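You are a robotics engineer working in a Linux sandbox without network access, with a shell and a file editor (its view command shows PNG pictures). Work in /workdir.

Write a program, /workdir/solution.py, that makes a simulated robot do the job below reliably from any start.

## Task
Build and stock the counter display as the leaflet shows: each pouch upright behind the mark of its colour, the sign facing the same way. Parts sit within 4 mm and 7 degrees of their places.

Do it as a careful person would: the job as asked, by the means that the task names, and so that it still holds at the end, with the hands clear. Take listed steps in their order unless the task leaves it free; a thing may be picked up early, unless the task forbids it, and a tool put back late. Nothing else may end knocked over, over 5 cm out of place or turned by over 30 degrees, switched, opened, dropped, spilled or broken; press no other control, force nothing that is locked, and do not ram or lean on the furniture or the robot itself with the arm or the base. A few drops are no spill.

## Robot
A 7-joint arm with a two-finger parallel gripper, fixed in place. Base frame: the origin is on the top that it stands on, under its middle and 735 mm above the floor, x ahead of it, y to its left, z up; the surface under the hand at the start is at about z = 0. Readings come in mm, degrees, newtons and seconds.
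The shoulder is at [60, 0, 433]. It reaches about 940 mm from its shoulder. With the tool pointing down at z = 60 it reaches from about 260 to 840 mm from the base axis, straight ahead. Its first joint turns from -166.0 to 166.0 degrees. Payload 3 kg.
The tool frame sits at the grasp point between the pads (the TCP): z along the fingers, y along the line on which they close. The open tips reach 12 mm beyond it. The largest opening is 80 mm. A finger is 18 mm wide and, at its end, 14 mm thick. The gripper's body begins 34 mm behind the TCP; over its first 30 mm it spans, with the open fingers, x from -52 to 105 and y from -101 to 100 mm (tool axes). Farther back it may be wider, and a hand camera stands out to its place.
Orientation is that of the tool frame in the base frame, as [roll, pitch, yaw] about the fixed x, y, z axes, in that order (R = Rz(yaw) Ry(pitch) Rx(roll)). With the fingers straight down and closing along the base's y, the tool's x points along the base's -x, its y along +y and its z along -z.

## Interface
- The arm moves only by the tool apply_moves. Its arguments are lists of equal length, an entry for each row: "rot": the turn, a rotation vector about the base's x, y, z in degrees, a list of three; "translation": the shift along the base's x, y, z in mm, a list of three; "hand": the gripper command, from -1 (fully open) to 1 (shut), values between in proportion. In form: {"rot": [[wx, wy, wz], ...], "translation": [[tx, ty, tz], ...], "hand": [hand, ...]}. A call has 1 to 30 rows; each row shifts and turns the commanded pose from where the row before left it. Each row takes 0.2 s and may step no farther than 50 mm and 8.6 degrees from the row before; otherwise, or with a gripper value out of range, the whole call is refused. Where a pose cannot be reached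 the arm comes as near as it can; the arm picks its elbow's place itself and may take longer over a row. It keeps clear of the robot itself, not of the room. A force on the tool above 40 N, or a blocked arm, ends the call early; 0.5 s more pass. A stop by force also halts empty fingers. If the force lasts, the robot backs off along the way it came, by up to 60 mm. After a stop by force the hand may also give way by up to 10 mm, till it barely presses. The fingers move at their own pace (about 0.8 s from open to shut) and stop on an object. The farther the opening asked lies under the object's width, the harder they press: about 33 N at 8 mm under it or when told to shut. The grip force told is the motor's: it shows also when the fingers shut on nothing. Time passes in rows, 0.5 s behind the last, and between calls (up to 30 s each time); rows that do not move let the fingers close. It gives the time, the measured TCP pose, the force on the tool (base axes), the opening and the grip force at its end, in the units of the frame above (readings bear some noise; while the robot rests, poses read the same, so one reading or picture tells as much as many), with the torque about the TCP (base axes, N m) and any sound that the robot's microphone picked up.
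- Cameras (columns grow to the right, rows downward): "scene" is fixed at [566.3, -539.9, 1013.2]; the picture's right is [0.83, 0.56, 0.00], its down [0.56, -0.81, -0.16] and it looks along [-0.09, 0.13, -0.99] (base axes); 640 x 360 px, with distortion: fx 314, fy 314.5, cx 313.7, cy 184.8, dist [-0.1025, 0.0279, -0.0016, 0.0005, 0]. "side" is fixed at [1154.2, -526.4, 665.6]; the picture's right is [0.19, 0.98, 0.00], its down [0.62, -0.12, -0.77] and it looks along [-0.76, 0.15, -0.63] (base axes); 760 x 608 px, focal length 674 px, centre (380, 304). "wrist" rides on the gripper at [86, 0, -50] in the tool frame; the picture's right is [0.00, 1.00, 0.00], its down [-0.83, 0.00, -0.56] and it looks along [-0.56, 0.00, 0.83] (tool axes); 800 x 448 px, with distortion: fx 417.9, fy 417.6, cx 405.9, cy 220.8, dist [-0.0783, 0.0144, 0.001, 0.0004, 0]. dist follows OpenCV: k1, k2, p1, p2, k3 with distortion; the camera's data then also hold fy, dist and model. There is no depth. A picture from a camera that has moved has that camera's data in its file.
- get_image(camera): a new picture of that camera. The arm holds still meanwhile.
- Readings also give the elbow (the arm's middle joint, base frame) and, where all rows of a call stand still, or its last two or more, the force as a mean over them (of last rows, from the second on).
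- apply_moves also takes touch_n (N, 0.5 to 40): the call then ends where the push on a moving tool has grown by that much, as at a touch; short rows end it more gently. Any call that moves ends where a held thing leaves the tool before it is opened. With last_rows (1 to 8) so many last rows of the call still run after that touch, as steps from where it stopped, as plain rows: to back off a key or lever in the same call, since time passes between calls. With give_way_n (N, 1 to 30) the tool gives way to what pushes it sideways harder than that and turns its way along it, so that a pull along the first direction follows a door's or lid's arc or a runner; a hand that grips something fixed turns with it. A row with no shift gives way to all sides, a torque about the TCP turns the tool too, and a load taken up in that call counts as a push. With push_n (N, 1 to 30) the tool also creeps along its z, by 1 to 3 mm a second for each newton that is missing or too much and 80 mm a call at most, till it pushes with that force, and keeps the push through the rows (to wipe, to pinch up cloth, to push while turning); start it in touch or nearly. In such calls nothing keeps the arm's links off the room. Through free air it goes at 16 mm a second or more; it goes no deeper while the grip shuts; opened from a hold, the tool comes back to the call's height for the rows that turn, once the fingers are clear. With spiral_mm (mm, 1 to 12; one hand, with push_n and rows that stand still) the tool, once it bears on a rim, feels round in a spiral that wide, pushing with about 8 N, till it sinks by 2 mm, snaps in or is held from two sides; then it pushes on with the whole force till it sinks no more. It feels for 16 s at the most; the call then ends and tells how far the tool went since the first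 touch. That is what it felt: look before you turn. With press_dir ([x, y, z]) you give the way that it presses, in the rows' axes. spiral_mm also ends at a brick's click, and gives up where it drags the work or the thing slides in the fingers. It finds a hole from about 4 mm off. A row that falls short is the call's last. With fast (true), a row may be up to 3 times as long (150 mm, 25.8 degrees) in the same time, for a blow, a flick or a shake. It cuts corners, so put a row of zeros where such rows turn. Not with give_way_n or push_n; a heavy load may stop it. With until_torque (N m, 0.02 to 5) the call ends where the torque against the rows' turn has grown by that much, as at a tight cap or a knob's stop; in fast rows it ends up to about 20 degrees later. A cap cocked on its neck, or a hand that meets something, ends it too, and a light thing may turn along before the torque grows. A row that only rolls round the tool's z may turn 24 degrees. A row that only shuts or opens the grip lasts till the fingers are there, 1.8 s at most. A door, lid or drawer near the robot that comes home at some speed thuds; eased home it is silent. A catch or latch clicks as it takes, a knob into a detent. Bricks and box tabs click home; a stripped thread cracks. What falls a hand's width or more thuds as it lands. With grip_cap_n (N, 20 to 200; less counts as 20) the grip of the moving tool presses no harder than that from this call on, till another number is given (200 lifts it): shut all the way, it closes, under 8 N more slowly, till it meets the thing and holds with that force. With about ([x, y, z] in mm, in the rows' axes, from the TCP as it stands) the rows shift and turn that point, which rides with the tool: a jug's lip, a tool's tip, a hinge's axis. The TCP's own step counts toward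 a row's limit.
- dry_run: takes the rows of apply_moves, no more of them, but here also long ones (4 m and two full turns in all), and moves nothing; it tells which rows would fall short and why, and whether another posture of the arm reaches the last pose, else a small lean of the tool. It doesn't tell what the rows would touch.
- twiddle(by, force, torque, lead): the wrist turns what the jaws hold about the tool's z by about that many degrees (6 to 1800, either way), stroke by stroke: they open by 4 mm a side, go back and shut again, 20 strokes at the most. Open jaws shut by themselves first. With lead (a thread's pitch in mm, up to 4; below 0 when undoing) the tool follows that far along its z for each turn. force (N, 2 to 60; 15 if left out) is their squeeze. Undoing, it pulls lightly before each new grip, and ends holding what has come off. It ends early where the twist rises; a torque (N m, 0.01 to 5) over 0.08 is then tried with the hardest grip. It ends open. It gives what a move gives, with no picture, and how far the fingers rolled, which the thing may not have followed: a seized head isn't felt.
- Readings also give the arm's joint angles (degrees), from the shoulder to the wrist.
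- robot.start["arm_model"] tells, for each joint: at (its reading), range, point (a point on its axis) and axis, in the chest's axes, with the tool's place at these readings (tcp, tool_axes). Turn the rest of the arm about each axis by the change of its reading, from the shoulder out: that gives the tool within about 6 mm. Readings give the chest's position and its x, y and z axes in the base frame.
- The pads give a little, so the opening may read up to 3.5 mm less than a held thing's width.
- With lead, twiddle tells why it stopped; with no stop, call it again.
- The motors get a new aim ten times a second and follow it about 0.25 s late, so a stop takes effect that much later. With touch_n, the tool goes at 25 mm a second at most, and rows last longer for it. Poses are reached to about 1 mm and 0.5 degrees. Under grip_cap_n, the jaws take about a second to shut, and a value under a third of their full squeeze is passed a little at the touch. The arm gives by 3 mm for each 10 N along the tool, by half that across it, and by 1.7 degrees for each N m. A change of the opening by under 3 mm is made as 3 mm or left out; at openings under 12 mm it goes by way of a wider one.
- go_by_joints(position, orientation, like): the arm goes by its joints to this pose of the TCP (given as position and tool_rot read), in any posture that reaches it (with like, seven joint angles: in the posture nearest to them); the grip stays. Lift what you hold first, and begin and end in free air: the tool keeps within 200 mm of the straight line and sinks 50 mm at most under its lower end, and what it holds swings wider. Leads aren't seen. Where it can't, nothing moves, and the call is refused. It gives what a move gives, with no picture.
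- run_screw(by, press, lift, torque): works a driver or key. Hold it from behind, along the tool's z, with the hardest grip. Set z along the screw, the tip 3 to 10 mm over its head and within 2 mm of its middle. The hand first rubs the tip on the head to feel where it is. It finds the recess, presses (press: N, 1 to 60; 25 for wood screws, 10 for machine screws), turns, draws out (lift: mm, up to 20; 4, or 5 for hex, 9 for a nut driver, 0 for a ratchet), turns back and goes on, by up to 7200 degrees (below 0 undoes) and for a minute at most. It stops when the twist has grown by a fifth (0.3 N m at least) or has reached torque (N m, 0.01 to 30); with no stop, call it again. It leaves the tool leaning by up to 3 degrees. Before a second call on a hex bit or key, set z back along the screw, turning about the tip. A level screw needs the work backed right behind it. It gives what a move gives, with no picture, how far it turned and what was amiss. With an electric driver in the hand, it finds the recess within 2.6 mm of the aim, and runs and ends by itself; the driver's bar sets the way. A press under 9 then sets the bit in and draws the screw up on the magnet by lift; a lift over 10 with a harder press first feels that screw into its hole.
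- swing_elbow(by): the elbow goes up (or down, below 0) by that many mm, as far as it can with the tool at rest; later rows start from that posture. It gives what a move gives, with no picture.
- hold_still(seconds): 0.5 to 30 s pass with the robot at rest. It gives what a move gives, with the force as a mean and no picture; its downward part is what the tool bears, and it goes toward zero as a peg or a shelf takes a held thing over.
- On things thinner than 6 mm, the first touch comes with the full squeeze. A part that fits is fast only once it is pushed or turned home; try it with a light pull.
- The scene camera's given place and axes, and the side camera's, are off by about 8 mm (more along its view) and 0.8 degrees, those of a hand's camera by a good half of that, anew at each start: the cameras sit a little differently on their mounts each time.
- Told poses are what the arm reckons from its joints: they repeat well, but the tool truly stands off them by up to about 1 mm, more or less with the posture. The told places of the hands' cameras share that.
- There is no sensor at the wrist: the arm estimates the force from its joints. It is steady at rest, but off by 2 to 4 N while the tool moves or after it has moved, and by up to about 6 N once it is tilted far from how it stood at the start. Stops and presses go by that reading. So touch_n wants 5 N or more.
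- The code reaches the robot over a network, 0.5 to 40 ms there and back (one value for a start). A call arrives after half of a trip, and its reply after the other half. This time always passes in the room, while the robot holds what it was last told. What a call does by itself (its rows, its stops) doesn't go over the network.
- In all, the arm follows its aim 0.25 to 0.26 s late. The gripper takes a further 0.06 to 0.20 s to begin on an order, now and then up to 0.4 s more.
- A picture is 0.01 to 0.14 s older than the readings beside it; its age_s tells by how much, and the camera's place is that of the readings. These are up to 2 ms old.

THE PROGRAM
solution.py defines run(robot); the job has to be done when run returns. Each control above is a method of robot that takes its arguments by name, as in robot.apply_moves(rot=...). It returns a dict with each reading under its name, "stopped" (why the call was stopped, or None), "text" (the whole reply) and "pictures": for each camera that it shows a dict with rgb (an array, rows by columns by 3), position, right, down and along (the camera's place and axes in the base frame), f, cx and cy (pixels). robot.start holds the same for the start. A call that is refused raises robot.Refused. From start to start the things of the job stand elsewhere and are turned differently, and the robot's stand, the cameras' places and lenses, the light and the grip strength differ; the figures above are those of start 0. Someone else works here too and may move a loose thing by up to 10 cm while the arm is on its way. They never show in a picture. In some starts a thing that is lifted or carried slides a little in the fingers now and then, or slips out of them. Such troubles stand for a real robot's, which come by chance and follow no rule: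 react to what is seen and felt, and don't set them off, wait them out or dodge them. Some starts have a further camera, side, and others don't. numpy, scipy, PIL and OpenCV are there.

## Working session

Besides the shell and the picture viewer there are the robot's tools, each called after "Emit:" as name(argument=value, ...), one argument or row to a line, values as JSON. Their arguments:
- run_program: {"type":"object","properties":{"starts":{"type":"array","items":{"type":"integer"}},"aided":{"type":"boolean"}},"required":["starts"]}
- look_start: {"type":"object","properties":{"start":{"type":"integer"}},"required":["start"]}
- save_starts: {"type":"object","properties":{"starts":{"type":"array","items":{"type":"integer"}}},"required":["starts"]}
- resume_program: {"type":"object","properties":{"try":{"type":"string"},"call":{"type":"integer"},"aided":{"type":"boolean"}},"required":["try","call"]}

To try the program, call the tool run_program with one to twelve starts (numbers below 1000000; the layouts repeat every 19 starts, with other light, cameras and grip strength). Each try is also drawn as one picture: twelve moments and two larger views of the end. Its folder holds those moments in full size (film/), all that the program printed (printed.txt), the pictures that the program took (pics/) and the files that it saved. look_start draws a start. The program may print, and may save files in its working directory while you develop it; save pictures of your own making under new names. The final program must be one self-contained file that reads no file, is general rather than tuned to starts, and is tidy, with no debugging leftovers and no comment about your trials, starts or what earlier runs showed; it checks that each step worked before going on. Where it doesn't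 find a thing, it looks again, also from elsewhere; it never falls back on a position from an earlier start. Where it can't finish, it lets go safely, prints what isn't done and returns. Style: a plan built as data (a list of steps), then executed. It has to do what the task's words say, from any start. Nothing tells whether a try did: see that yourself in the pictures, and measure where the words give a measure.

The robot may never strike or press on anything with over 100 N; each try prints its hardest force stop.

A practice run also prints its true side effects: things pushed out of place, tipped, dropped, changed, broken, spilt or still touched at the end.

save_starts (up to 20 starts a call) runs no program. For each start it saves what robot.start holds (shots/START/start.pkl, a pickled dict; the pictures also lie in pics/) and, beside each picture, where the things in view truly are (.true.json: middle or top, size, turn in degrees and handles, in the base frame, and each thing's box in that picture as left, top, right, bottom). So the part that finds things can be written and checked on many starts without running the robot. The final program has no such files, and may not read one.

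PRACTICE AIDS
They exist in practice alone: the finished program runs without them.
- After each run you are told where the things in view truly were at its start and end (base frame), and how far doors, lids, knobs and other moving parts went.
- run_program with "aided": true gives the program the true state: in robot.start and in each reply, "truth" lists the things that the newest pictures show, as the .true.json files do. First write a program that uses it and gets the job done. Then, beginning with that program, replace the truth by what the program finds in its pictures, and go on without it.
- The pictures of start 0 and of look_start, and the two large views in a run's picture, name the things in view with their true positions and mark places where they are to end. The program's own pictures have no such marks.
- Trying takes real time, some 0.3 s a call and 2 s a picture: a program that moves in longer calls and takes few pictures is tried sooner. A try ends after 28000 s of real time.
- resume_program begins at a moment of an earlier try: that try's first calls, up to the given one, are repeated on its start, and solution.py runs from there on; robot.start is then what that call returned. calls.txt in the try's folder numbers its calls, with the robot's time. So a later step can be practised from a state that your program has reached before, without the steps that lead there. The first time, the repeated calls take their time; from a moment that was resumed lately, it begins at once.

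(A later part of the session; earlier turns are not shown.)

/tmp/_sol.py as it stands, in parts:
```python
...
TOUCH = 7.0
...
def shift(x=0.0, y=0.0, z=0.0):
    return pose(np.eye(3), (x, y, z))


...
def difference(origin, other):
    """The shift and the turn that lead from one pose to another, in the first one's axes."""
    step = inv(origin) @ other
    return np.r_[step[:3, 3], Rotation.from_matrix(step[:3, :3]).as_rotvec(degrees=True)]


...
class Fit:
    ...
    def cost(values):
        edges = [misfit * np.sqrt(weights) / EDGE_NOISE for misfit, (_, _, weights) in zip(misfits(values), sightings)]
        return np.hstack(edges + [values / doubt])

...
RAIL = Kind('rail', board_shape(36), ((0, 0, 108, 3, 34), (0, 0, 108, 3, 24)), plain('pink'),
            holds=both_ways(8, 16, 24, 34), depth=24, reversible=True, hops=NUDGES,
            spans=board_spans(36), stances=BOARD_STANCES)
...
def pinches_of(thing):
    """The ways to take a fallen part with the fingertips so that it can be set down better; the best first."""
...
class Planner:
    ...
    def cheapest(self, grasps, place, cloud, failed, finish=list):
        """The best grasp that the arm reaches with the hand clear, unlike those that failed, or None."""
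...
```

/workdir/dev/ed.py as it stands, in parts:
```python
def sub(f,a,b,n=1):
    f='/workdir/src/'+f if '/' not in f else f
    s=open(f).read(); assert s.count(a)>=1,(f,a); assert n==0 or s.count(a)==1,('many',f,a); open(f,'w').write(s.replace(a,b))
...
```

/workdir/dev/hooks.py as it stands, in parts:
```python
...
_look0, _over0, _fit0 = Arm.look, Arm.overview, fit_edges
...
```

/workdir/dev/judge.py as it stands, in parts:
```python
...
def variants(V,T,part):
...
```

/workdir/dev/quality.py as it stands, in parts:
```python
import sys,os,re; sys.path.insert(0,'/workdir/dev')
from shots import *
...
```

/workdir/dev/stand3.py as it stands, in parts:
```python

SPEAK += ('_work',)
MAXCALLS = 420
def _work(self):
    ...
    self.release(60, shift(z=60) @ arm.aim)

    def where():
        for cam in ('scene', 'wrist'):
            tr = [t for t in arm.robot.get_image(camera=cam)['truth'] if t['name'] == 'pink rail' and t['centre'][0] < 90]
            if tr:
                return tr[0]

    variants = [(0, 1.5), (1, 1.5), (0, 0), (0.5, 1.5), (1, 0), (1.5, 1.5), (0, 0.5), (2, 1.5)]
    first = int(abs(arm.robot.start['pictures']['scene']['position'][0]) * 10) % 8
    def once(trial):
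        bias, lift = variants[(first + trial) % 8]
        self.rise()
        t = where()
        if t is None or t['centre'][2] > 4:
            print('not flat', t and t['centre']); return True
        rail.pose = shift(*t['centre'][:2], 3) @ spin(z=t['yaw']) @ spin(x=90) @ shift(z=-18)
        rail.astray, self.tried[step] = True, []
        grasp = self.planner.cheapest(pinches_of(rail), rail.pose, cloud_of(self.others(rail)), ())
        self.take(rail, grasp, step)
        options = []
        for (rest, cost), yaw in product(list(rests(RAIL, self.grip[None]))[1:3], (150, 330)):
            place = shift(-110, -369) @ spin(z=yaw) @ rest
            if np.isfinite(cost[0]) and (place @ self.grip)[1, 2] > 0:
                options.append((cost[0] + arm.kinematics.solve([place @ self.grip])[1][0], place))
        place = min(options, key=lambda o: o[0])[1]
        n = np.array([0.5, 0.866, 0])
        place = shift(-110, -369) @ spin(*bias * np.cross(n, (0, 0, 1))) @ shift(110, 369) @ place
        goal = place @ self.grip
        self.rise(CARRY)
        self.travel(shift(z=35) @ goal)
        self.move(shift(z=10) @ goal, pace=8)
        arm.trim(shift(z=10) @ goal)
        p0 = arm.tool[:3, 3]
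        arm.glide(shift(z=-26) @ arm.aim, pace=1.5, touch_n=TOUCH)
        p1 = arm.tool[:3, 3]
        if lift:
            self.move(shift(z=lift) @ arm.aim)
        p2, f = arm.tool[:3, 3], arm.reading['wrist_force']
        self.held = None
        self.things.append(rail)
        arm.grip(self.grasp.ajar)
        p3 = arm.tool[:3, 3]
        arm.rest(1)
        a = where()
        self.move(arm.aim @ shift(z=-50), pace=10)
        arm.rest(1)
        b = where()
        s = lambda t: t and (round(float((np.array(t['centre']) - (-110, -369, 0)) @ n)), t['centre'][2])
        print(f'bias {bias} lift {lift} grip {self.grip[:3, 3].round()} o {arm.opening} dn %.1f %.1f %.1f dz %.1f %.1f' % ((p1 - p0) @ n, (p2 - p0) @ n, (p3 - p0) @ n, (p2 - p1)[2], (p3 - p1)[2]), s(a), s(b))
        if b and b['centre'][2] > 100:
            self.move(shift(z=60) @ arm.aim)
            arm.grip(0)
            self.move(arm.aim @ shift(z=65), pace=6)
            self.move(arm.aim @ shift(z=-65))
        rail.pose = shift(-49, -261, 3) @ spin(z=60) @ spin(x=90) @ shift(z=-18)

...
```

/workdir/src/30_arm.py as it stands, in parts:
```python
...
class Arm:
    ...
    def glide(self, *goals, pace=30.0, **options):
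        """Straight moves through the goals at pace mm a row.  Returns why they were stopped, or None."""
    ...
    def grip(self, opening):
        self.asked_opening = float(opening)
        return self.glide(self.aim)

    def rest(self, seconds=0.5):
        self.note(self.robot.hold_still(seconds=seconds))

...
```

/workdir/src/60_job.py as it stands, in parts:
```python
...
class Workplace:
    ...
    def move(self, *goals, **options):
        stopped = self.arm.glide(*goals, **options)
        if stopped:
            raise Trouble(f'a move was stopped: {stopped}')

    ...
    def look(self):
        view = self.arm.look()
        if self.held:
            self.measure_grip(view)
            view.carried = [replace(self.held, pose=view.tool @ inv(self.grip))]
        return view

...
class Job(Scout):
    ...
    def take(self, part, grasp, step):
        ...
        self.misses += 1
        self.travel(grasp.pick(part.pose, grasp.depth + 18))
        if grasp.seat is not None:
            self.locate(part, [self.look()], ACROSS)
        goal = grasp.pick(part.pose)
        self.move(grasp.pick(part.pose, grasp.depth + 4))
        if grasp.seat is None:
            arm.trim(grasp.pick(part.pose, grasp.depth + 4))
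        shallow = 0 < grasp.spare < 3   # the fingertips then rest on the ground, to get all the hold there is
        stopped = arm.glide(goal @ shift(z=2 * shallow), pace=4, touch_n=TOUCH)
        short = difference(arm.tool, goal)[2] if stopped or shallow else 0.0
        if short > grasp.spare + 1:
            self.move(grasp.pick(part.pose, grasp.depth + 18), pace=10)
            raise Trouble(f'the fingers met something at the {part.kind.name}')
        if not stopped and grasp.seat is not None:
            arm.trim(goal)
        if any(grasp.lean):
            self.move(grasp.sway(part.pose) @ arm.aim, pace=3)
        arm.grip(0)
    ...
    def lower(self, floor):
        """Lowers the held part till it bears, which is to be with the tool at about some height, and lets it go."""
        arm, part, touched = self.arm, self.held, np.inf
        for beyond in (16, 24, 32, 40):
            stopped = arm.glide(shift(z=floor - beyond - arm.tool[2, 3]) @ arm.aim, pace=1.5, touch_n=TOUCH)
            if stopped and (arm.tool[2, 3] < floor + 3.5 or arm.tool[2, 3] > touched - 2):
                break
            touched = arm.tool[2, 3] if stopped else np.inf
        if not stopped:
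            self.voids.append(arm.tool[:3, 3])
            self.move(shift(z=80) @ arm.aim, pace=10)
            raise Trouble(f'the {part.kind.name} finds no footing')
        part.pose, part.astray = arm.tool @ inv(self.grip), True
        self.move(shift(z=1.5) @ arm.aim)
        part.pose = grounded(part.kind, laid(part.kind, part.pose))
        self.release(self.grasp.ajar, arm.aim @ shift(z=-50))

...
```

```bash
cd /workdir; grep -B1 -A2 "passed" runs/057_start105/log.txt | cut -c1-200 | head -30; grep "changed by" runs/057_start105/log.txt | cut -c1-120 | head -20; grep -n "def palm_shape" -A32 src/10_geometry.py; grep -n "def board_shape" -A12 src/10_geometry.py
```

```text
[16] t=38.9 take front rail
  [21] apply_moves t=48.5 p=[-84.1, -309.8, 12.2] F=[-1.6, 0.8, 0.7] o=52.4 j=[-116, 42, 1, 153, 3, -15, -27] stop=stopped in row 6: the force on the tool passed its limit at  []
  [29] apply_moves t=67.1 p=[-116.4, -380.7, 110.1] F=[-0.7, 1.2, 0.1] o=35.0 j=[-115, 74, -3, 68, 5, 130, 1] stop=stopped in row 10: the force on the tool changed by as much  []
bias 2 lift 1.5 grip [ 0.  9. 18.] o 51.7 dn -0.1 0.0 0.0 dz 1.1 1.0 (-32, 106.0) (-52, 81.0)
[38] t=76.8 take front rail
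  [43] apply_moves t=90.0 p=[-144.7, -423.0, 12.2] F=[-0.7, 2.5, 0.6] o=35.0 j=[-115, 45, 0, 132, 2, 3, -177] stop=stopped in row 1: the force on the tool passed its limit at  []
  [50] apply_moves t=109.3 p=[-114.7, -377.0, 110.6] F=[-1.0, 2.0, 2.1] o=35.0 j=[-115, 72, -2, 72, 5, 127, 1] stop=stopped in row 10: the force on the tool changed by as much  []
bias 0 lift 1.5 grip [ 0.  9. 18.] o 51.7 dn 0.3 0.4 0.4 dz 1.1 1.1 (-28, 107.0) (-63, 90.0)
[59] t=119.1 take front rail
  [64] apply_moves t=132.2 p=[-171.9, -472.9, 12.2] F=[0.9, 0.0, -0.2] o=40.3 j=[-116, 48, 0, 122, 2, 10, -178] stop=stopped in row 1: the force on the tool passed its limit at  []
  [71] apply_moves t=151.7 p=[-116.1, -378.9, 108.9] F=[-1.2, -0.2, 1.5] o=35.0 j=[-115, 73, -3, 70, 6, 128, 0] stop=stopped in row 10: the force on the tool changed by as much  []
bias 1 lift 1.5 grip [ 0.  9. 18.] o 51.7 dn -0.9 -0.5 -0.5 dz 1.5 1.5 (-30, 107.0) (-64, 88.0)
--
[121] t=245.5 take front rail
  [125] apply_moves t=257.9 p=[-171.7, -475.1, 12.3] F=[1.0, -0.9, 2.2] o=51.7 j=[-116, 48, 0, 121, 2, 11, -177] stop=stopped in row 6: the force on the tool passed its limit at  []
  [133] apply_moves t=278.4 p=[-115.6, -379.5, 110.6] F=[0.8, 1.7, 1.4] o=35.0 j=[-115, 73, -2, 70, 5, 129, 1] stop=stopped in row 10: the force on the tool changed by as much  []
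bias 1 lift 0 grip [ 0.  9. 18.] o 51.7 dn -0.3 -0.3 0.4 dz 0.0 -0.4 (1, 110.0) (1, 110.0)
--
[194] t=386.6 take front rail
  [199] apply_moves t=399.9 p=[-46.0, -258.2, 13.4] F=[0.3, 0.8, -0.4] o=52.1 j=[-116, 40, 5, 158, 10, -11, -182] stop=stopped in row 6: the force on the tool passed its limit at  []
  [207] apply_moves t=420.1 p=[-117.1, -381.9, 106.9] F=[0.4, 1.4, 2.8] o=34.6 j=[-115, 68, -3, 76, 5, 120, 0] stop=stopped in row 9: the force on the tool changed by as much a []
bias 2 lift 1.5 grip [ 4. 10. 18.] o 51.7 dn -0.4 -0.4 -0.4 dz 1.1 1.1 (0, 110.0) (0, 110.0)
  [29] apply_moves t=67.1 p=[-116.4, -380.7, 110.1] F=[-0.7, 1.2, 0.1] o=35.0 j=[-115, 74, -3, 68, 5, 130, 1] stop=stopp
  [50] apply_moves t=109.3 p=[-114.7, -377.0, 110.6] F=[-1.0, 2.0, 2.1] o=35.0 j=[-115, 72, -2, 72, 5, 127, 1] stop=stop
  [71] apply_moves t=151.7 p=[-116.1, -378.9, 108.9] F=[-1.2, -0.2, 1.5] o=35.0 j=[-115, 73, -3, 70, 6, 128, 0] stop=sto
  [92] apply_moves t=194.2 p=[-115.1, -377.4, 110.8] F=[0.0, 1.4, 1.5] o=35.0 j=[-115, 72, -2, 72, 5, 127, 1] stop=stopp
  [104] apply_moves t=215.5 p=[-158.7, -452.2, 12.5] F=[0.8, 1.8, 1.2] o=51.7 j=[-115, 46, 0, 126, 2, 7, -177] stop=stop
  [112] apply_moves t=235.8 p=[-115.5, -378.8, 110.6] F=[-0.7, 2.0, 4.0] o=35.0 j=[-115, 72, -3, 71, 6, 128, 1] stop=sto
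  [133] apply_moves t=278.4 p=[-115.6, -379.5, 110.6] F=[0.8, 1.7, 1.4] o=35.0 j=[-115, 73, -2, 70, 5, 129, 1] stop=stop
  [150] apply_moves t=306.6 p=[-45.2, -258.9, 13.4] F=[0.8, -0.8, 1.1] o=52.4 j=[-116, 40, 5, 158, 11, -11, -183] stop=s
  [160] apply_moves t=328.8 p=[-117.2, -380.7, 105.9] F=[0.7, 0.7, 0.5] o=35.0 j=[-114, 67, -3, 77, 6, 119, 0] stop=stop
  [173] apply_moves t=351.1 p=[-171.1, -474.3, 12.1] F=[-0.7, 1.2, 3.1] o=51.7 j=[-115, 48, 0, 122, 2, 10, -178] stop=st
  [181] apply_moves t=371.6 p=[-114.7, -377.3, 110.2] F=[-1.5, 2.4, 3.2] o=35.0 j=[-115, 71, -2, 72, 5, 127, 1] stop=sto
  [207] apply_moves t=420.1 p=[-117.1, -381.9, 106.9] F=[0.4, 1.4, 2.8] o=34.6 j=[-115, 68, -3, 76, 5, 120, 0] stop=stop
207:def palm_shape():
208-    """The hand without its fingers: body, counter block, wrist, camera and the camera's stalk."""
209-    camera = apply(LENS, box((-17, 17), (-17, 17), (-32, 0)))
210-    stalk = np.vstack([box((22,), (-7, 7), (-103, -87)), box((92,), (-7, 7), (-81, -65))])
211-    return Shape([box((-24, 24), (-101, 100), (-110, -34)), box((-52, -22), (-20, 20), (-95, -34)),
212-                  box((-50, 50), (-101, 50), (-260, -100)), camera, stalk])
152:def board_shape(height):
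153-    """A rail or the sign: a board with two notches in its lower edge."""
154-    half = [(89.3, 0), (91.3, 2), (91.3, 18), (99.5, 18), (99.5, 2), (101.5, 0),
155-            (110, 0), (110, height - 3), (107, height)]
156-    return extrusion(half + [(-x, z) for x, z in half[::-1]], 6, 1)
157-
158-
159-def step_shape():
160-    return extrusion([(-18.8, 0), (-18.8, 48), (13.2, 48), (13.2, 61.8), (18.8, 61.8), (18.8, 0)], 180.6, 0)
161-
162-
163-def pouch_shape():
164-    """The film is clear, so only the two labels give edges."""
```

```bash
cd /workdir; python3 - <<'E'
import sys; sys.path.insert(0,'/workdir/dev')
from ed import *
sub('60_job.py','''        shallow = 0 < grasp.spare < 3   # the fingertips then rest on the ground, to get all the hold there is
        stopped = arm.glide(goal @ shift(z=2 * shallow), pace=4, touch_n=TOUCH)
''','''        shallow = 0 < grasp.spare < 3   # the fingertips then feel for the ground, to get all the hold there is
        if not (stopped := arm.glide(goal @ shift(z=-3 * shallow), pace=4, touch_n=TOUCH)) and shallow:
            stopped = arm.glide(goal @ shift(z=2.5), pace=0.8, touch_n=TOUCH)
            self.move(shift(z=0.7) @ arm.aim)
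''')
p='dev/stand3.py'; s=open(p).read()
s=s.replace("variants = [(0, 1.5), (1, 1.5), (0, 0), (0.5, 1.5), (1, 0), (1.5, 1.5), (0, 0.5), (2, 1.5)]","variants = ['notouch', 'stages', 'cap', 'press', 'notouch+stages', 'stages', 'press', 'cap']")
s=s.replace("bias, lift = variants[(first + trial) % 8]","bias, lift = 0, variants[(first + trial) % 8]")
s=s.replace("        self.take(rail, grasp, step)\n","""        self.take(rail, grasp, step)
        tilts = []

        def tilt():
            v = arm.look()
            place = v.tool @ inv(self.grip)
            f = _fit0([v], RAIL.shape, place, (1, 5, 5, 1, 5, 1), [], self.grip)
            d = difference(place @ self.grip, f.pose @ self.grip)
            tilts.append('%.1f/%.1f/%.1f' % (d[4], d[2], d[0]))
        tilt()
""")
a=s.index("        arm.glide(shift(z=-26)"); b=s.index("        p2, f =")
s=s[:a]+'''        tilt()
        if 'notouch' in lift:
            self.move(shift(z=-8.7) @ arm.aim, pace=1.5)
        else:
            arm.glide(shift(z=-26) @ arm.aim, pace=1, touch_n=TOUCH)
        p1 = arm.tool[:3, 3]
        if lift == 'press':
            arm.glide(shift(z=-1.5) @ arm.aim, pace=0.5)
        tilt()
'''+s[b:]
s=s.replace("        arm.grip(self.grasp.ajar)\n        p3","""        if lift == 'cap':
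            arm.glide(arm.aim, grip_cap_n=20)
        if lift != 'notouch':
            arm.grip(33.5)
            arm.grip(37)
            arm.rest()
        arm.grip(self.grasp.ajar)
        if lift == 'cap':
            arm.glide(arm.aim, grip_cap_n=200)
        p3""")
s=s.replace("s(a), s(b))","s(a), s(b), *tilts, f)")
s=s.replace("SPEAK += ('_work',)","")
open(p,'w').write(s)
E
dev/build.sh stand3; python3 -V
```

```text
2545 solution.py
Python 3.13.15
```

Emit:
run_program(
  starts=[10,105,29],
  aided=true,
)

```text
start 10: the program ran to its end; ended at 384 s after 236 calls; force stops 6, the hardest at 40 N; side effects: cd rail0 is still touched; picture: runs/058_start10/film.png
truly, at the start (base frame, mm): display base middle [411.0, -418.0, 12.0], turned 76.0 degrees; display side middle [110.0, -260.0, 90.0], turned -4.0 degrees; display side middle [200.0, -265.0, 90.0], turned -4.0 degrees; blue step block middle [696.0, -484.0, 37.0], turned -3.0 degrees; pink rail middle [147.0, -475.0, 24.0], turned -4.0 degrees; pink rail middle [149.0, -435.0, 24.0], turned -4.0 degrees; pink rail middle [152.0, -396.0, 24.0], turned -4.0 degrees; yellow sign board middle [154.0, -356.0, 40.0], turned -4.0 degrees; chilli pouch middle [620.0, -417.0, 52.0], turned -3.0 degrees; lime pouch middle [700.0, -422.0, 52.0], turned -3.0 degrees; cheese pouch middle [780.0, -426.0, 52.0], turned -3.0 degrees; cheese pouch middle [624.0, -337.0, 52.0], turned -3.0 degrees; chilli pouch middle [704.0, -342.0, 52.0], turned -3.0 degrees; lime pouch middle [784.0, -346.0, 52.0], turned -3.0 degrees; counter display leaflet middle [491.0, -44.0, 133.0], turned 9.0 degrees
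truly, at the end (base frame, mm): display base middle [411.0, -418.0, 12.0], turned 76.0 degrees; display side middle [110.0, -260.0, 90.0], turned -4.0 degrees; display side middle [200.0, -265.0, 90.0], turned -4.0 degrees; blue step block middle [696.0, -484.0, 37.0], turned -3.0 degrees; pink rail middle [-142.0, -424.0, 91.0], turned -120.0 degrees; pink rail middle [149.0, -435.0, 24.0], turned -4.0 degrees; pink rail middle [152.0, -396.0, 24.0], turned -4.0 degrees; yellow sign board middle [154.0, -356.0, 40.0], turned -4.0 degrees; chilli pouch middle [620.0, -417.0, 52.0], turned -3.0 degrees; lime pouch middle [700.0, -422.0, 52.0], turned -3.0 degrees; cheese pouch middle [780.0, -426.0, 52.0], turned -3.0 degrees; cheese pouch middle [624.0, -337.0, 52.0], turned -3.0 degrees; chilli pouch middle [704.0, -342.0, 52.0], turned -3.0 degrees; lime pouch middle [784.0, -346.0, 52.0], turned -3.0 degrees; yellow t-shirt middle [-286.0, -301.0, 35.0], its own corners (two of the hem, then the upper outer ends) [[-226.0, -277.0, 1.0], [-277.0, -324.0, 1.0], [-392.0, -290.0, 1.0], [-311.0, -262.0, 1.0]], the middle of its top edge [-302.0, -280.0, 77.0], 17% lying open; display parts tray middle [155.0, -351.0, 13.0], turned -4.0 degrees
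solution.py:2491: UserWarning: Gimbal lock detected. Setting third angle to zero since it is not possible to uniquely determine all angles.
  self.travel(shift(z=35) @ goal)
Not done: left side, right side, step block, front rail, middle rail, back rail, back middle pouch, back left pouch, back right pouch, front middle pouch, front left pouch, front right pouch, sign
   base [ 411. -418.] 76.0 marks ('green', 'yellow', 'red')
END calls 236 pics 18 time 383.6 cpu 38

start 105: the program ran to its end; ended at 470 s after 289 calls; force stops 3, the hardest at 40 N; side effects: none; picture: runs/058_start105/film.png
truly, at the start (base frame, mm): display base middle [411.0, -418.0, 12.0], turned 76.0 degrees; display side middle [110.0, -260.0, 90.0], turned -4.0 degrees; display side middle [200.0, -265.0, 90.0], turned -4.0 degrees; blue step block middle [696.0, -484.0, 37.0], turned -3.0 degrees; pink rail middle [147.0, -475.0, 24.0], turned -4.0 degrees; pink rail middle [149.0, -435.0, 24.0], turned -4.0 degrees; pink rail middle [152.0, -396.0, 24.0], turned -4.0 degrees; yellow sign board middle [154.0, -356.0, 40.0], turned -4.0 degrees; chilli pouch middle [620.0, -417.0, 52.0], turned -3.0 degrees; lime pouch middle [700.0, -422.0, 52.0], turned -3.0 degrees; cheese pouch middle [780.0, -426.0, 52.0], turned -3.0 degrees; cheese pouch middle [624.0, -337.0, 52.0], turned -3.0 degrees; chilli pouch middle [704.0, -342.0, 52.0], turned -3.0 degrees; lime pouch middle [784.0, -346.0, 52.0], turned -3.0 degrees; counter display leaflet middle [491.0, -44.0, 133.0], turned 9.0 degrees
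truly, at the end (base frame, mm): display base middle [411.0, -418.0, 12.0], turned 76.0 degrees; display side middle [110.0, -260.0, 90.0], turned -4.0 degrees; display side middle [200.0, -265.0, 90.0], turned -4.0 degrees; blue step block middle [696.0, -484.0, 37.0], turned -3.0 degrees; pink rail middle [-47.0, -261.0, 3.0], turned -120.0 degrees; pink rail middle [149.0, -435.0, 24.0], turned -4.0 degrees; pink rail middle [152.0, -396.0, 24.0], turned -4.0 degrees; yellow sign board middle [154.0, -356.0, 40.0], turned -4.0 degrees; chilli pouch middle [620.0, -417.0, 52.0], turned -3.0 degrees; lime pouch middle [700.0, -422.0, 52.0], turned -3.0 degrees; cheese pouch middle [780.0, -426.0, 52.0], turned -3.0 degrees; cheese pouch middle [624.0, -337.0, 52.0], turned -3.0 degrees; chilli pouch middle [704.0, -342.0, 52.0], turned -3.0 degrees; lime pouch middle [784.0, -346.0, 52.0], turned -3.0 degrees; yellow t-shirt middle [-286.0, -301.0, 35.0], its own corners (two of the hem, then the upper outer ends) [[-226.0, -277.0, 1.0], [-277.0, -324.0, 1.0], [-392.0, -290.0, 1.0], [-311.0, -262.0, 1.0]], the middle of its top edge [-302.0, -280.0, 77.0], 17% lying open; display parts tray middle [155.0, -351.0, 13.0], turned -4.0 degrees
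solution.py:2491: UserWarning: Gimbal lock detected. Setting third angle to zero since it is not possible to uniquely determine all angles.
  self.travel(shift(z=35) @ goal)
Not done: left side, right side, step block, front rail, middle rail, back rail, back middle pouch, back left pouch, back right pouch, front middle pouch, front left pouch, front right pouch, sign
   base [ 411. -418.] 76.0 marks ('green', 'yellow', 'red')
END calls 289 pics 24 time 469.8 cpu 42

start 29: the program ran to its end; ended at 438 s after 281 calls; force stops 2, the hardest at 40 N; side effects: none; picture: runs/058_start29/film.png
truly, at the start (base frame, mm): display base middle [411.0, -418.0, 12.0], turned 76.0 degrees; display side middle [110.0, -260.0, 90.0], turned -4.0 degrees; display side middle [200.0, -265.0, 90.0], turned -4.0 degrees; blue step block middle [696.0, -484.0, 37.0], turned -3.0 degrees; pink rail middle [147.0, -475.0, 24.0], turned -4.0 degrees; pink rail middle [149.0, -435.0, 24.0], turned -4.0 degrees; pink rail middle [152.0, -396.0, 24.0], turned -4.0 degrees; yellow sign board middle [154.0, -356.0, 40.0], turned -4.0 degrees; chilli pouch middle [620.0, -417.0, 52.0], turned -3.0 degrees; lime pouch middle [700.0, -422.0, 52.0], turned -3.0 degrees; cheese pouch middle [780.0, -426.0, 52.0], turned -3.0 degrees; cheese pouch middle [624.0, -337.0, 52.0], turned -3.0 degrees; chilli pouch middle [704.0, -342.0, 52.0], turned -3.0 degrees; lime pouch middle [784.0, -346.0, 52.0], turned -3.0 degrees; display parts tray middle [155.0, -351.0, 13.0], turned -4.0 degrees; counter display leaflet middle [491.0, -44.0, 133.0], turned 9.0 degrees
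truly, at the end (base frame, mm): display base middle [411.0, -418.0, 12.0], turned 76.0 degrees; display side middle [110.0, -260.0, 90.0], turned -4.0 degrees; display side middle [200.0, -265.0, 90.0], turned -4.0 degrees; blue step block middle [696.0, -484.0, 37.0], turned -3.0 degrees; pink rail middle [-48.0, -262.0, 3.0], turned 60.0 degrees; pink rail middle [149.0, -435.0, 24.0], turned -4.0 degrees; pink rail middle [152.0, -396.0, 24.0], turned -4.0 degrees; yellow sign board middle [154.0, -356.0, 40.0], turned -4.0 degrees; chilli pouch middle [620.0, -417.0, 52.0], turned -3.0 degrees; lime pouch middle [700.0, -422.0, 52.0], turned -3.0 degrees; cheese pouch middle [780.0, -426.0, 52.0], turned -3.0 degrees; cheese pouch middle [624.0, -337.0, 52.0], turned -3.0 degrees; chilli pouch middle [704.0, -342.0, 52.0], turned -3.0 degrees; lime pouch middle [784.0, -346.0, 52.0], turned -3.0 degrees; yellow t-shirt middle [-286.0, -301.0, 35.0], its own corners (two of the hem, then the upper outer ends) [[-226.0, -277.0, 1.0], [-277.0, -324.0, 1.0], [-392.0, -290.0, 1.0], [-311.0, -262.0, 1.0]], the middle of its top edge [-302.0, -280.0, 77.0], 17% lying open; display parts tray middle [155.0, -351.0, 13.0], turned -4.0 degrees
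solution.py:2491: UserWarning: Gimbal lock detected. Setting third angle to zero since it is not possible to uniquely determine all angles.
  self.travel(shift(z=35) @ goal)
Not done: left side, right side, step block, front rail, middle rail, back rail, back middle pouch, back left pouch, back right pouch, front middle pouch, front left pouch, front right pouch, sign
   base [ 411. -418.] 76.0 marks ('green', 'yellow', 'red')
END calls 281 pics 24 time 438.1 cpu 40
```

```bash
cd /workdir; for s in 10 105 29; do echo == $s; grep "^bias\|^trouble\|passed\|^not" runs/058_start$s/log.txt | cut -c1-200; done
```

```text
== 10
bias 0 lift notouch+stages grip [ 0.  9. 18.] o 51.9 dn -0.1 -0.2 -0.2 dz 0.1 -0.1 (-29, 107.0) (-63, 90.0) -0.5/-4.0/0.0 -0.2/-3.7/0.0 -0.2/-3.7/0.0 [-2.9, -3.4, -2.0]
bias 0 lift stages grip [ 0.  9. 18.] o 51.9 dn -0.2 -0.2 -0.2 dz 0.0 -0.1 (123, 3.0) (123, 3.0) -1.2/-4.3/0.0 -0.2/-3.5/0.0 -0.2/-3.5/0.0 [-1.7, -4.1, -1.4]
bias 0 lift press grip [-3. 11. 18.] o 51.9 dn -1.0 -0.5 -0.8 dz 0.0 0.0 (-22, 108.0) (-61, 92.0) -0.8/-4.1/-0.0 -0.4/-3.7/-0.0 -0.3/-3.6/-0.0 [-2.9, -2.8, 1.7]
  [118] apply_moves t=200.3 p=[-171.2, -471.7, 12.3] F=[-1.1, -1.1, 1.2] o=49.7 j=[-116, 48, 0, 122, 2, 10, -178] stop=stopped in row 1: the force on the tool passed its limit at  []
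trouble the fingers did not get the rail
  [129] apply_moves t=216.8 p=[-171.0, -472.3, 12.3] F=[-0.3, 0.4, -0.3] o=45.8 j=[-115, 48, 0, 122, 2, 10, -178] stop=stopped in row 1: the force on the tool passed its limit at  []
trouble the fingers did not get the rail
  [140] apply_moves t=232.9 p=[-172.7, -473.9, 12.3] F=[-0.8, -0.7, 0.5] o=40.7 j=[-115, 48, 0, 122, 2, 10, -178] stop=stopped in row 1: the force on the tool passed its limit at  []
bias 0 lift stages grip [ 0.  9. 18.] o 51.9 dn 0.4 0.4 0.4 dz 0.0 -0.2 (-29, 107.0) (-55, 85.0) -1.0/-4.4/0.0 -0.1/-3.7/-0.0 0.0/-3.6/-0.0 [-2.2, -3.1, -1.4]
  [171] apply_moves t=284.0 p=[-150.4, -438.9, 12.2] F=[-1.4, 0.3, 0.1] o=43.8 j=[-115, 46, 0, 129, 2, 5, -177] stop=stopped in row 1: the force on the tool passed its limit at  []
trouble the fingers did not get the rail
  [172] apply_moves t=284.7 p=[-150.4, -438.9, 12.2] F=[0.1, -0.5, -0.4] o=59.8 j=[-115, 46, 0, 129, 2, 5, -177] stop=stopped in row 1: the force on the tool passed its limit at  []
  [182] apply_moves t=300.2 p=[-150.3, -440.3, 12.7] F=[-0.9, 1.2, 0.3] o=37.8 j=[-115, 46, 0, 129, 2, 5, -177] stop=stopped in row 1: the force on the tool passed its limit at  []
bias 0 lift press grip [ 0.  9. 18.] o 51.9 dn -0.2 -0.4 -0.2 dz -0.1 -0.2 (-29, 107.0) (-56, 85.0) -1.3/-4.1/0.0 -0.4/-3.4/0.0 -0.4/-3.3/0.0 [-2.2, -3.3, 0.8]
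bias 0 lift notouch+stages grip [ 0.  9. 18.] o 51.9 dn -0.3 -0.3 -0.3 dz 0.1 0.0 (-29, 107.0) (-64, 91.0) -1.3/-4.4/0.0 -0.0/-3.5/-0.0 -0.1/-3.5/0.0 [-1.4, -2.5, -1.2]
== 105
bias 0 lift cap grip [ 0. 10. 18.] o 52.1 dn -0.6 -0.7 -0.6 dz 0.0 -0.2 (123, 3.0) (123, 3.0) -0.4/2.0/-0.0 0.1/2.4/0.0 0.2/2.5/0.0 [0.1, 1.8, 1.2]
bias 0 lift notouch grip [-3. 11. 18.] o 51.7 dn -0.3 -0.2 -0.2 dz 0.0 0.0 (0, 110.0) (0, 110.0) 0.0/2.5/0.0 0.2/2.5/0.0 0.2/2.5/0.0 [-0.4, 3.1, 0.5]
bias 0 lift stages grip [ 3. 11. 18.] o 52.1 dn -0.5 -0.4 0.1 dz 0.0 -0.1 (-23, 108.0) (-61, 92.0) -0.2/2.1/0.0 0.1/2.2/0.0 0.1/2.2/0.0 [0.2, 0.7, 2.4]
  [121] apply_moves t=206.3 p=[-169.1, -468.6, 12.3] F=[0.5, 0.7, 0.2] o=40.7 j=[-115, 48, 0, 123, 2, 9, -177] stop=stopped in row 1: the force on the tool passed its limit at  []
bias 0 lift cap grip [ 0.  9. 18.] o 52.1 dn -0.0 -0.0 -0.0 dz 0.0 -0.2 (125, 3.0) (125, 3.0) -0.8/3.4/-0.0 0.0/4.0/-0.0 0.1/4.1/-0.0 [-0.3, 3.2, 1.2]
bias 0 lift press grip [-4. 10. 18.] o 52.1 dn -0.0 -0.2 -0.6 dz 0.0 0.0 (-23, 108.0) (-59, 91.0) -0.4/2.4/0.0 -0.2/2.5/0.0 -0.2/2.6/0.0 [-1.3, 1.5, 4.5]
  [186] apply_moves t=311.7 p=[-169.2, -469.5, 12.6] F=[0.7, -0.2, 1.8] o=35.0 j=[-115, 48, 0, 123, 2, 10, -178] stop=stopped in row 1: the force on the tool passed its limit at  []
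bias 0 lift notouch+stages grip [ 0. 10. 18.] o 52.1 dn -0.3 -0.3 -0.3 dz 0.0 -0.1 (-29, 107.0) (-64, 90.0) -0.5/1.9/-0.0 0.2/2.4/-0.0 0.2/2.5/-0.0 [-0.7, 2.2, 2.0]
  [217] apply_moves t=361.2 p=[-171.6, -473.7, 12.5] F=[-0.1, 1.2, 0.7] o=46.4 j=[-115, 48, -1, 122, 2, 10, -177] stop=stopped in row 1: the force on the tool passed its limit at  []
trouble the fingers did not get the rail
bias 0 lift press grip [ 0.  9. 18.] o 52.1 dn -0.4 -0.6 -0.5 dz 0.0 0.0 (0, 110.0) (0, 110.0) -0.8/1.9/-0.0 0.0/2.5/-0.0 0.1/2.6/-0.0 [-0.1, 1.8, 4.0]
bias 0 lift cap grip [ 4. 10. 18.] o 52.1 dn -0.3 -0.2 0.2 dz 0.0 -0.1 (125, 3.0) (125, 3.0) -0.2/2.5/0.0 -0.6/5.0/0.0 -0.6/5.1/0.0 [-1.5, 1.7, 0.8]
== 29
bias 0 lift press grip [ 0.  9. 18.] o 52.0 dn 0.0 -0.3 -0.1 dz 0.0 -0.1 (124, 3.0) (124, 3.0) -0.7/2.5/-0.0 -0.3/3.2/-0.0 -0.3/3.2/-0.0 [0.2, -2.3, 3.2]
bias 0 lift notouch+stages grip [-3. 12. 18.] o 52.0 dn -0.1 -0.0 -0.0 dz 0.1 0.3 (-23, 108.0) (-60, 92.0) -0.7/2.7/0.0 -0.4/3.1/0.0 -0.3/3.1/0.0 [-0.7, -1.6, -2.9]
bias 0 lift stages grip [ 0.  9. 18.] o 52.0 dn -0.6 -0.6 -0.6 dz 0.0 0.0 (-29, 107.0) (-63, 89.0) -0.3/3.0/-0.0 -0.2/3.4/-0.0 -0.2/3.4/-0.0 [-0.8, -2.6, -3.9]
bias 0 lift press grip [ 0.  9. 18.] o 52.0 dn -0.5 -0.7 -0.5 dz 0.0 -0.1 (126, 3.0) (126, 3.0) -0.4/2.8/-0.0 -0.2/3.4/-0.0 -0.3/3.2/-0.0 [-0.5, -2.2, -0.7]
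bias 0 lift cap grip [ 3. 12. 18.] o 51.7 dn -0.7 0.0 -0.0 dz 0.2 0.2 (-23, 108.0) (-60, 91.0) -0.9/2.6/0.0 -0.5/3.2/0.0 0.8/2.4/0.0 [-0.7, -3.4, -3.2]
  [183] apply_moves t=292.5 p=[-169.2, -470.2, 12.5] F=[-0.9, -1.5, 0.0] o=39.5 j=[-114, 48, -1, 122, 4, 10, 1] stop=stopped in row 1: the force on the tool passed its limit at  []
bias 0 lift notouch grip [ 0.  9. 18.] o 52.0 dn -0.3 -0.4 -0.3 dz 0.1 0.0 (1, 110.0) (1, 110.0) -0.3/4.4/-0.0 -0.4/4.6/-0.0 -0.1/4.7/-0.0 [-0.9, -2.2, -4.4]
bias 0 lift stages grip [ 3. 11. 18.] o 52.0 dn -0.6 -0.3 0.0 dz 0.0 0.0 (-23, 108.0) (-61, 92.0) -0.8/2.5/0.0 -0.2/3.3/0.0 -0.2/3.3/0.0 [-1.6, -0.9, -4.2]
  [247] apply_moves t=389.9 p=[-169.8, -472.8, 12.3] F=[-1.2, -1.7, 2.4] o=49.7 j=[-114, 48, -1, 122, 4, 10, 1] stop=stopped in row 1: the force on the tool passed its limit at  []
trouble the fingers did not get the rail
bias 0 lift press grip [ 0.  9. 18.] o 52.0 dn -0.4 -0.7 -0.5 dz -0.1 -0.1 (124, 3.0) (124, 3.0) -0.4/2.9/-0.0 -0.3/3.3/-0.0 -0.3/3.2/-0.0 [-2.3, -1.6, 3.8]
```

```bash
cd /workdir; python3 - <<'E'
import sys; sys.path.insert(0,'/workdir/dev')
from ed import *
sub('60_job.py','''            self.move(shift(z=0.7) @ arm.aim)
''','''            self.move(shift(z=1.5) @ arm.aim)
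''')
p='dev/stand3.py'; s=open(p).read()
s=s.replace("variants = ['notouch', 'stages', 'cap', 'press', 'notouch+stages', 'stages', 'press', 'cap']","variants = [(3, 0), (7, 0), (1.3, 65), (14, 0), (1.3, 100), (4, 65), (7, 0), (3, 0)]")
s=s.replace("bias, lift = 0, variants[(first + trial) % 8]","bias, (lift, far) = 0, variants[(first + trial) % 8]")
s=s.replace("cheapest(pinches_of(rail),","cheapest((g for g in pinches_of(rail) if abs(g.grip[0, 3]) >= far and g.width > 10),")
s=s.replace("options.append((cost[0] +","options.append((cost[0] - 0.2 * (place @ self.grip)[2, 3] +")
a=s.index("        tilt()\n        if 'notouch'"); b=s.index("        p2, f =")
s=s[:a]+'''        self.move(shift(z=lift - 10) @ arm.aim, pace=1.5)
        p1 = arm.tool[:3, 3]
        tilt()
'''+s[b:]
s=s.replace("        tilt()\n        options","        options")
a=s.index("        if lift == 'cap':\n            arm.glide(arm.aim, grip_cap_n=20)"); b=s.index("        p3 =")
s=s[:a]+"        arm.grip(self.grasp.ajar)\n"+s[b:]
s=s.replace("*tilts, f)","*tilts, p1[2])")
s=s.replace("if b and b['centre'][2] > 100:","if b and b['centre'][2] > 100 and far == 0 or b and b['centre'][2] > 108:").replace("self.move(shift(z=60) @ arm.aim)","self.move(shift(z=170 - arm.aim[2, 3]) @ arm.aim)").replace("shift(z=65), pace=6","shift(z=75), pace=6")
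open(p,'w').write(s)
E
dev/build.sh stand3; sed -n '/def once/,/for trial/p' dev/stand3.py
```

```text
2530 solution.py
    def once(trial):
        bias, (lift, far) = 0, variants[(first + trial) % 8]
        self.rise()
        t = where()
        if t is None or t['centre'][2] > 4:
            print('not flat', t and t['centre']); return True
        rail.pose = shift(*t['centre'][:2], 3) @ spin(z=t['yaw']) @ spin(x=90) @ shift(z=-18)
        rail.astray, self.tried[step] = True, []
        grasp = self.planner.cheapest((g for g in pinches_of(rail) if abs(g.grip[0, 3]) >= far and g.width > 10), rail.pose, cloud_of(self.others(rail)), ())
        self.take(rail, grasp, step)
        tilts = []

        def tilt():
            v = arm.look()
            place = v.tool @ inv(self.grip)
            f = _fit0([v], RAIL.shape, place, (1, 5, 5, 1, 5, 1), [], self.grip)
            d = difference(place @ self.grip, f.pose @ self.grip)
            tilts.append('%.1f/%.1f/%.1f' % (d[4], d[2], d[0]))
        options = []
        for (rest, cost), yaw in product(list(rests(RAIL, self.grip[None]))[1:3], (150, 330)):
            place = shift(-110, -369) @ spin(z=yaw) @ rest
            if np.isfinite(cost[0]) and (place @ self.grip)[1, 2] > 0:
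                options.append((cost[0] - 0.2 * (place @ self.grip)[2, 3] + arm.kinematics.solve([place @ self.grip])[1][0], place))
        place = min(options, key=lambda o: o[0])[1]
        n = np.array([0.5, 0.866, 0])
        place = shift(-110, -369) @ spin(*bias * np.cross(n, (0, 0, 1))) @ shift(110, 369) @ place
        goal = place @ self.grip
        self.rise(CARRY)
        self.travel(shift(z=35) @ goal)
        self.move(shift(z=10) @ goal, pace=8)
        arm.trim(shift(z=10) @ goal)
        p0 = arm.tool[:3, 3]
        self.move(shift(z=lift - 10) @ arm.aim, pace=1.5)
        p1 = arm.tool[:3, 3]
        tilt()
        p2, f = arm.tool[:3, 3], arm.reading['wrist_force']
        self.held = None
        self.things.append(rail)
        arm.grip(self.grasp.ajar)
        p3 = arm.tool[:3, 3]
        arm.rest(1)
        a = where()
        self.move(arm.aim @ shift(z=-50), pace=10)
        arm.rest(1)
        b = where()
        s = lambda t: t and (round(float((np.array(t['centre']) - (-110, -369, 0)) @ n)), t['centre'][2])
        print(f'bias {bias} lift {lift} grip {self.grip[:3, 3].round()} o {arm.opening} dn %.1f %.1f %.1f dz %.1f %.1f' % ((p1 - p0) @ n, (p2 - p0) @ n, (p3 - p0) @ n, (p2 - p1)[2], (p3 - p1)[2]), s(a), s(b), *tilts, p1[2])
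        if b and b['centre'][2] > 100 and far == 0 or b and b['centre'][2] > 108:
            self.move(shift(z=170 - arm.aim[2, 3]) @ arm.aim)
            arm.grip(0)
            self.move(arm.aim @ shift(z=75), pace=6)
            self.move(arm.aim @ shift(z=-65))
        rail.pose = shift(-49, -261, 3) @ spin(z=60) @ spin(x=90) @ shift(z=-18)

    for trial in range(9):
```

Emit:
run_program(
  starts=[10,105,29],
  aided=true,
)

```text
start 10: the program ran to its end; ended at 367 s after 212 calls; force stops 0; side effects: none; picture: runs/059_start10/film.png
truly, at the start (base frame, mm): display base middle [411.0, -418.0, 12.0], turned 76.0 degrees; display side middle [110.0, -260.0, 90.0], turned -4.0 degrees; display side middle [200.0, -265.0, 90.0], turned -4.0 degrees; blue step block middle [696.0, -484.0, 37.0], turned -3.0 degrees; pink rail middle [147.0, -475.0, 24.0], turned -4.0 degrees; pink rail middle [149.0, -435.0, 24.0], turned -4.0 degrees; pink rail middle [152.0, -396.0, 24.0], turned -4.0 degrees; yellow sign board middle [154.0, -356.0, 40.0], turned -4.0 degrees; chilli pouch middle [620.0, -417.0, 52.0], turned -3.0 degrees; lime pouch middle [700.0, -422.0, 52.0], turned -3.0 degrees; cheese pouch middle [780.0, -426.0, 52.0], turned -3.0 degrees; cheese pouch middle [624.0, -337.0, 52.0], turned -3.0 degrees; chilli pouch middle [704.0, -342.0, 52.0], turned -3.0 degrees; lime pouch middle [784.0, -346.0, 52.0], turned -3.0 degrees; counter display leaflet middle [491.0, -44.0, 133.0], turned 9.0 degrees
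truly, at the end (base frame, mm): display base middle [411.0, -418.0, 12.0], turned 76.0 degrees; display side middle [110.0, -260.0, 90.0], turned -4.0 degrees; display side middle [200.0, -265.0, 90.0], turned -4.0 degrees; blue step block middle [696.0, -484.0, 37.0], turned -3.0 degrees; pink rail middle [-48.0, -266.0, 3.0], turned 60.0 degrees; pink rail middle [149.0, -435.0, 24.0], turned -4.0 degrees; pink rail middle [152.0, -396.0, 24.0], turned -4.0 degrees; yellow sign board middle [154.0, -356.0, 40.0], turned -4.0 degrees; chilli pouch middle [620.0, -417.0, 52.0], turned -3.0 degrees; lime pouch middle [700.0, -422.0, 52.0], turned -3.0 degrees; cheese pouch middle [780.0, -426.0, 52.0], turned -3.0 degrees; cheese pouch middle [624.0, -337.0, 52.0], turned -3.0 degrees; chilli pouch middle [704.0, -342.0, 52.0], turned -3.0 degrees; lime pouch middle [784.0, -346.0, 52.0], turned -3.0 degrees; yellow t-shirt middle [-286.0, -301.0, 35.0], its own corners (two of the hem, then the upper outer ends) [[-226.0, -277.0, 1.0], [-277.0, -324.0, 1.0], [-392.0, -290.0, 1.0], [-311.0, -262.0, 1.0]], the middle of its top edge [-302.0, -280.0, 77.0], 17% lying open; display parts tray middle [155.0, -351.0, 13.0], turned -4.0 degrees
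solution.py:2490: UserWarning: Gimbal lock detected. Setting third angle to zero since it is not possible to uniquely determine all angles.
  self.travel(shift(z=35) @ goal)
Not done: left side, right side, step block, front rail, middle rail, back rail, back middle pouch, back left pouch, back right pouch, front middle pouch, front left pouch, front right pouch, sign
   base [ 411. -418.] 76.0 marks ('green', 'yellow', 'red')
END calls 212 pics 6 time 366.9 cpu 27

start 105: the program ran to its end; ended at 386 s after 222 calls; force stops 0; side effects: none; picture: runs/059_start105/film.png
truly, at the start (base frame, mm): display base middle [411.0, -418.0, 12.0], turned 76.0 degrees; display side middle [110.0, -260.0, 90.0], turned -4.0 degrees; display side middle [200.0, -265.0, 90.0], turned -4.0 degrees; blue step block middle [696.0, -484.0, 37.0], turned -3.0 degrees; pink rail middle [147.0, -475.0, 24.0], turned -4.0 degrees; pink rail middle [149.0, -435.0, 24.0], turned -4.0 degrees; pink rail middle [152.0, -396.0, 24.0], turned -4.0 degrees; yellow sign board middle [154.0, -356.0, 40.0], turned -4.0 degrees; chilli pouch middle [620.0, -417.0, 52.0], turned -3.0 degrees; lime pouch middle [700.0, -422.0, 52.0], turned -3.0 degrees; cheese pouch middle [780.0, -426.0, 52.0], turned -3.0 degrees; cheese pouch middle [624.0, -337.0, 52.0], turned -3.0 degrees; chilli pouch middle [704.0, -342.0, 52.0], turned -3.0 degrees; lime pouch middle [784.0, -346.0, 52.0], turned -3.0 degrees; counter display leaflet middle [491.0, -44.0, 133.0], turned 9.0 degrees
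truly, at the end (base frame, mm): display base middle [411.0, -418.0, 12.0], turned 76.0 degrees; display side middle [110.0, -260.0, 90.0], turned -4.0 degrees; display side middle [200.0, -265.0, 90.0], turned -4.0 degrees; blue step block middle [696.0, -484.0, 37.0], turned -3.0 degrees; pink rail middle [-66.0, -311.0, 3.0], turned -121.0 degrees; pink rail middle [149.0, -435.0, 24.0], turned -4.0 degrees; pink rail middle [152.0, -396.0, 24.0], turned -4.0 degrees; yellow sign board middle [154.0, -356.0, 40.0], turned -4.0 degrees; chilli pouch middle [620.0, -417.0, 52.0], turned -3.0 degrees; lime pouch middle [700.0, -422.0, 52.0], turned -3.0 degrees; cheese pouch middle [780.0, -426.0, 52.0], turned -3.0 degrees; cheese pouch middle [624.0, -337.0, 52.0], turned -3.0 degrees; chilli pouch middle [704.0, -342.0, 52.0], turned -3.0 degrees; lime pouch middle [784.0, -346.0, 52.0], turned -3.0 degrees; yellow t-shirt middle [-286.0, -301.0, 35.0], its own corners (two of the hem, then the upper outer ends) [[-226.0, -277.0, 1.0], [-277.0, -324.0, 1.0], [-392.0, -290.0, 1.0], [-311.0, -262.0, 1.0]], the middle of its top edge [-302.0, -280.0, 77.0], 17% lying open; display parts tray middle [155.0, -351.0, 13.0], turned -4.0 degrees
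solution.py:2490: UserWarning: Gimbal lock detected. Setting third angle to zero since it is not possible to uniquely determine all angles.
  self.travel(shift(z=35) @ goal)
Not done: left side, right side, step block, front rail, middle rail, back rail, back middle pouch, back left pouch, back right pouch, front middle pouch, front left pouch, front right pouch, sign
   base [ 411. -418.] 76.0 marks ('green', 'yellow', 'red')
END calls 222 pics 7 time 385.9 cpu 29

start 29: the program ran to its end; ended at 445 s after 268 calls; force stops 2, the hardest at 40 N; side effects: none; picture: runs/059_start29/film.png
truly, at the start (base frame, mm): display base middle [411.0, -418.0, 12.0], turned 76.0 degrees; display side middle [110.0, -260.0, 90.0], turned -4.0 degrees; display side middle [200.0, -265.0, 90.0], turned -4.0 degrees; blue step block middle [696.0, -484.0, 37.0], turned -3.0 degrees; pink rail middle [147.0, -475.0, 24.0], turned -4.0 degrees; pink rail middle [149.0, -435.0, 24.0], turned -4.0 degrees; pink rail middle [152.0, -396.0, 24.0], turned -4.0 degrees; yellow sign board middle [154.0, -356.0, 40.0], turned -4.0 degrees; chilli pouch middle [620.0, -417.0, 52.0], turned -3.0 degrees; lime pouch middle [700.0, -422.0, 52.0], turned -3.0 degrees; cheese pouch middle [780.0, -426.0, 52.0], turned -3.0 degrees; cheese pouch middle [624.0, -337.0, 52.0], turned -3.0 degrees; chilli pouch middle [704.0, -342.0, 52.0], turned -3.0 degrees; lime pouch middle [784.0, -346.0, 52.0], turned -3.0 degrees; display parts tray middle [155.0, -351.0, 13.0], turned -4.0 degrees; counter display leaflet middle [491.0, -44.0, 133.0], turned 9.0 degrees
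truly, at the end (base frame, mm): display base middle [411.0, -418.0, 12.0], turned 76.0 degrees; display side middle [110.0, -260.0, 90.0], turned -4.0 degrees; display side middle [200.0, -265.0, 90.0], turned -4.0 degrees; blue step block middle [696.0, -484.0, 37.0], turned -3.0 degrees; pink rail middle [-65.0, -253.0, 3.0], turned 65.0 degrees; pink rail middle [149.0, -435.0, 24.0], turned -4.0 degrees; pink rail middle [152.0, -396.0, 24.0], turned -4.0 degrees; yellow sign board middle [154.0, -356.0, 40.0], turned -4.0 degrees; chilli pouch middle [620.0, -417.0, 52.0], turned -3.0 degrees; lime pouch middle [700.0, -422.0, 52.0], turned -3.0 degrees; cheese pouch middle [780.0, -426.0, 52.0], turned -3.0 degrees; cheese pouch middle [624.0, -337.0, 52.0], turned -3.0 degrees; chilli pouch middle [704.0, -342.0, 52.0], turned -3.0 degrees; lime pouch middle [784.0, -346.0, 52.0], turned -3.0 degrees; yellow t-shirt middle [-286.0, -301.0, 35.0], its own corners (two of the hem, then the upper outer ends) [[-226.0, -277.0, 1.0], [-277.0, -324.0, 1.0], [-392.0, -290.0, 1.0], [-311.0, -262.0, 1.0]], the middle of its top edge [-302.0, -280.0, 77.0], 17% lying open; display parts tray middle [155.0, -351.0, 13.0], turned -4.0 degrees
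solution.py:2490: UserWarning: Gimbal lock detected. Setting third angle to zero since it is not possible to uniquely determine all angles.
  self.travel(shift(z=35) @ goal)
Not done: left side, right side, step block, front rail, middle rail, back rail, back middle pouch, back left pouch, back right pouch, front middle pouch, front left pouch, front right pouch, sign
   base [ 411. -418.] 76.0 marks ('green', 'yellow', 'red')
END calls 268 pics 9 time 445.1 cpu 30
```

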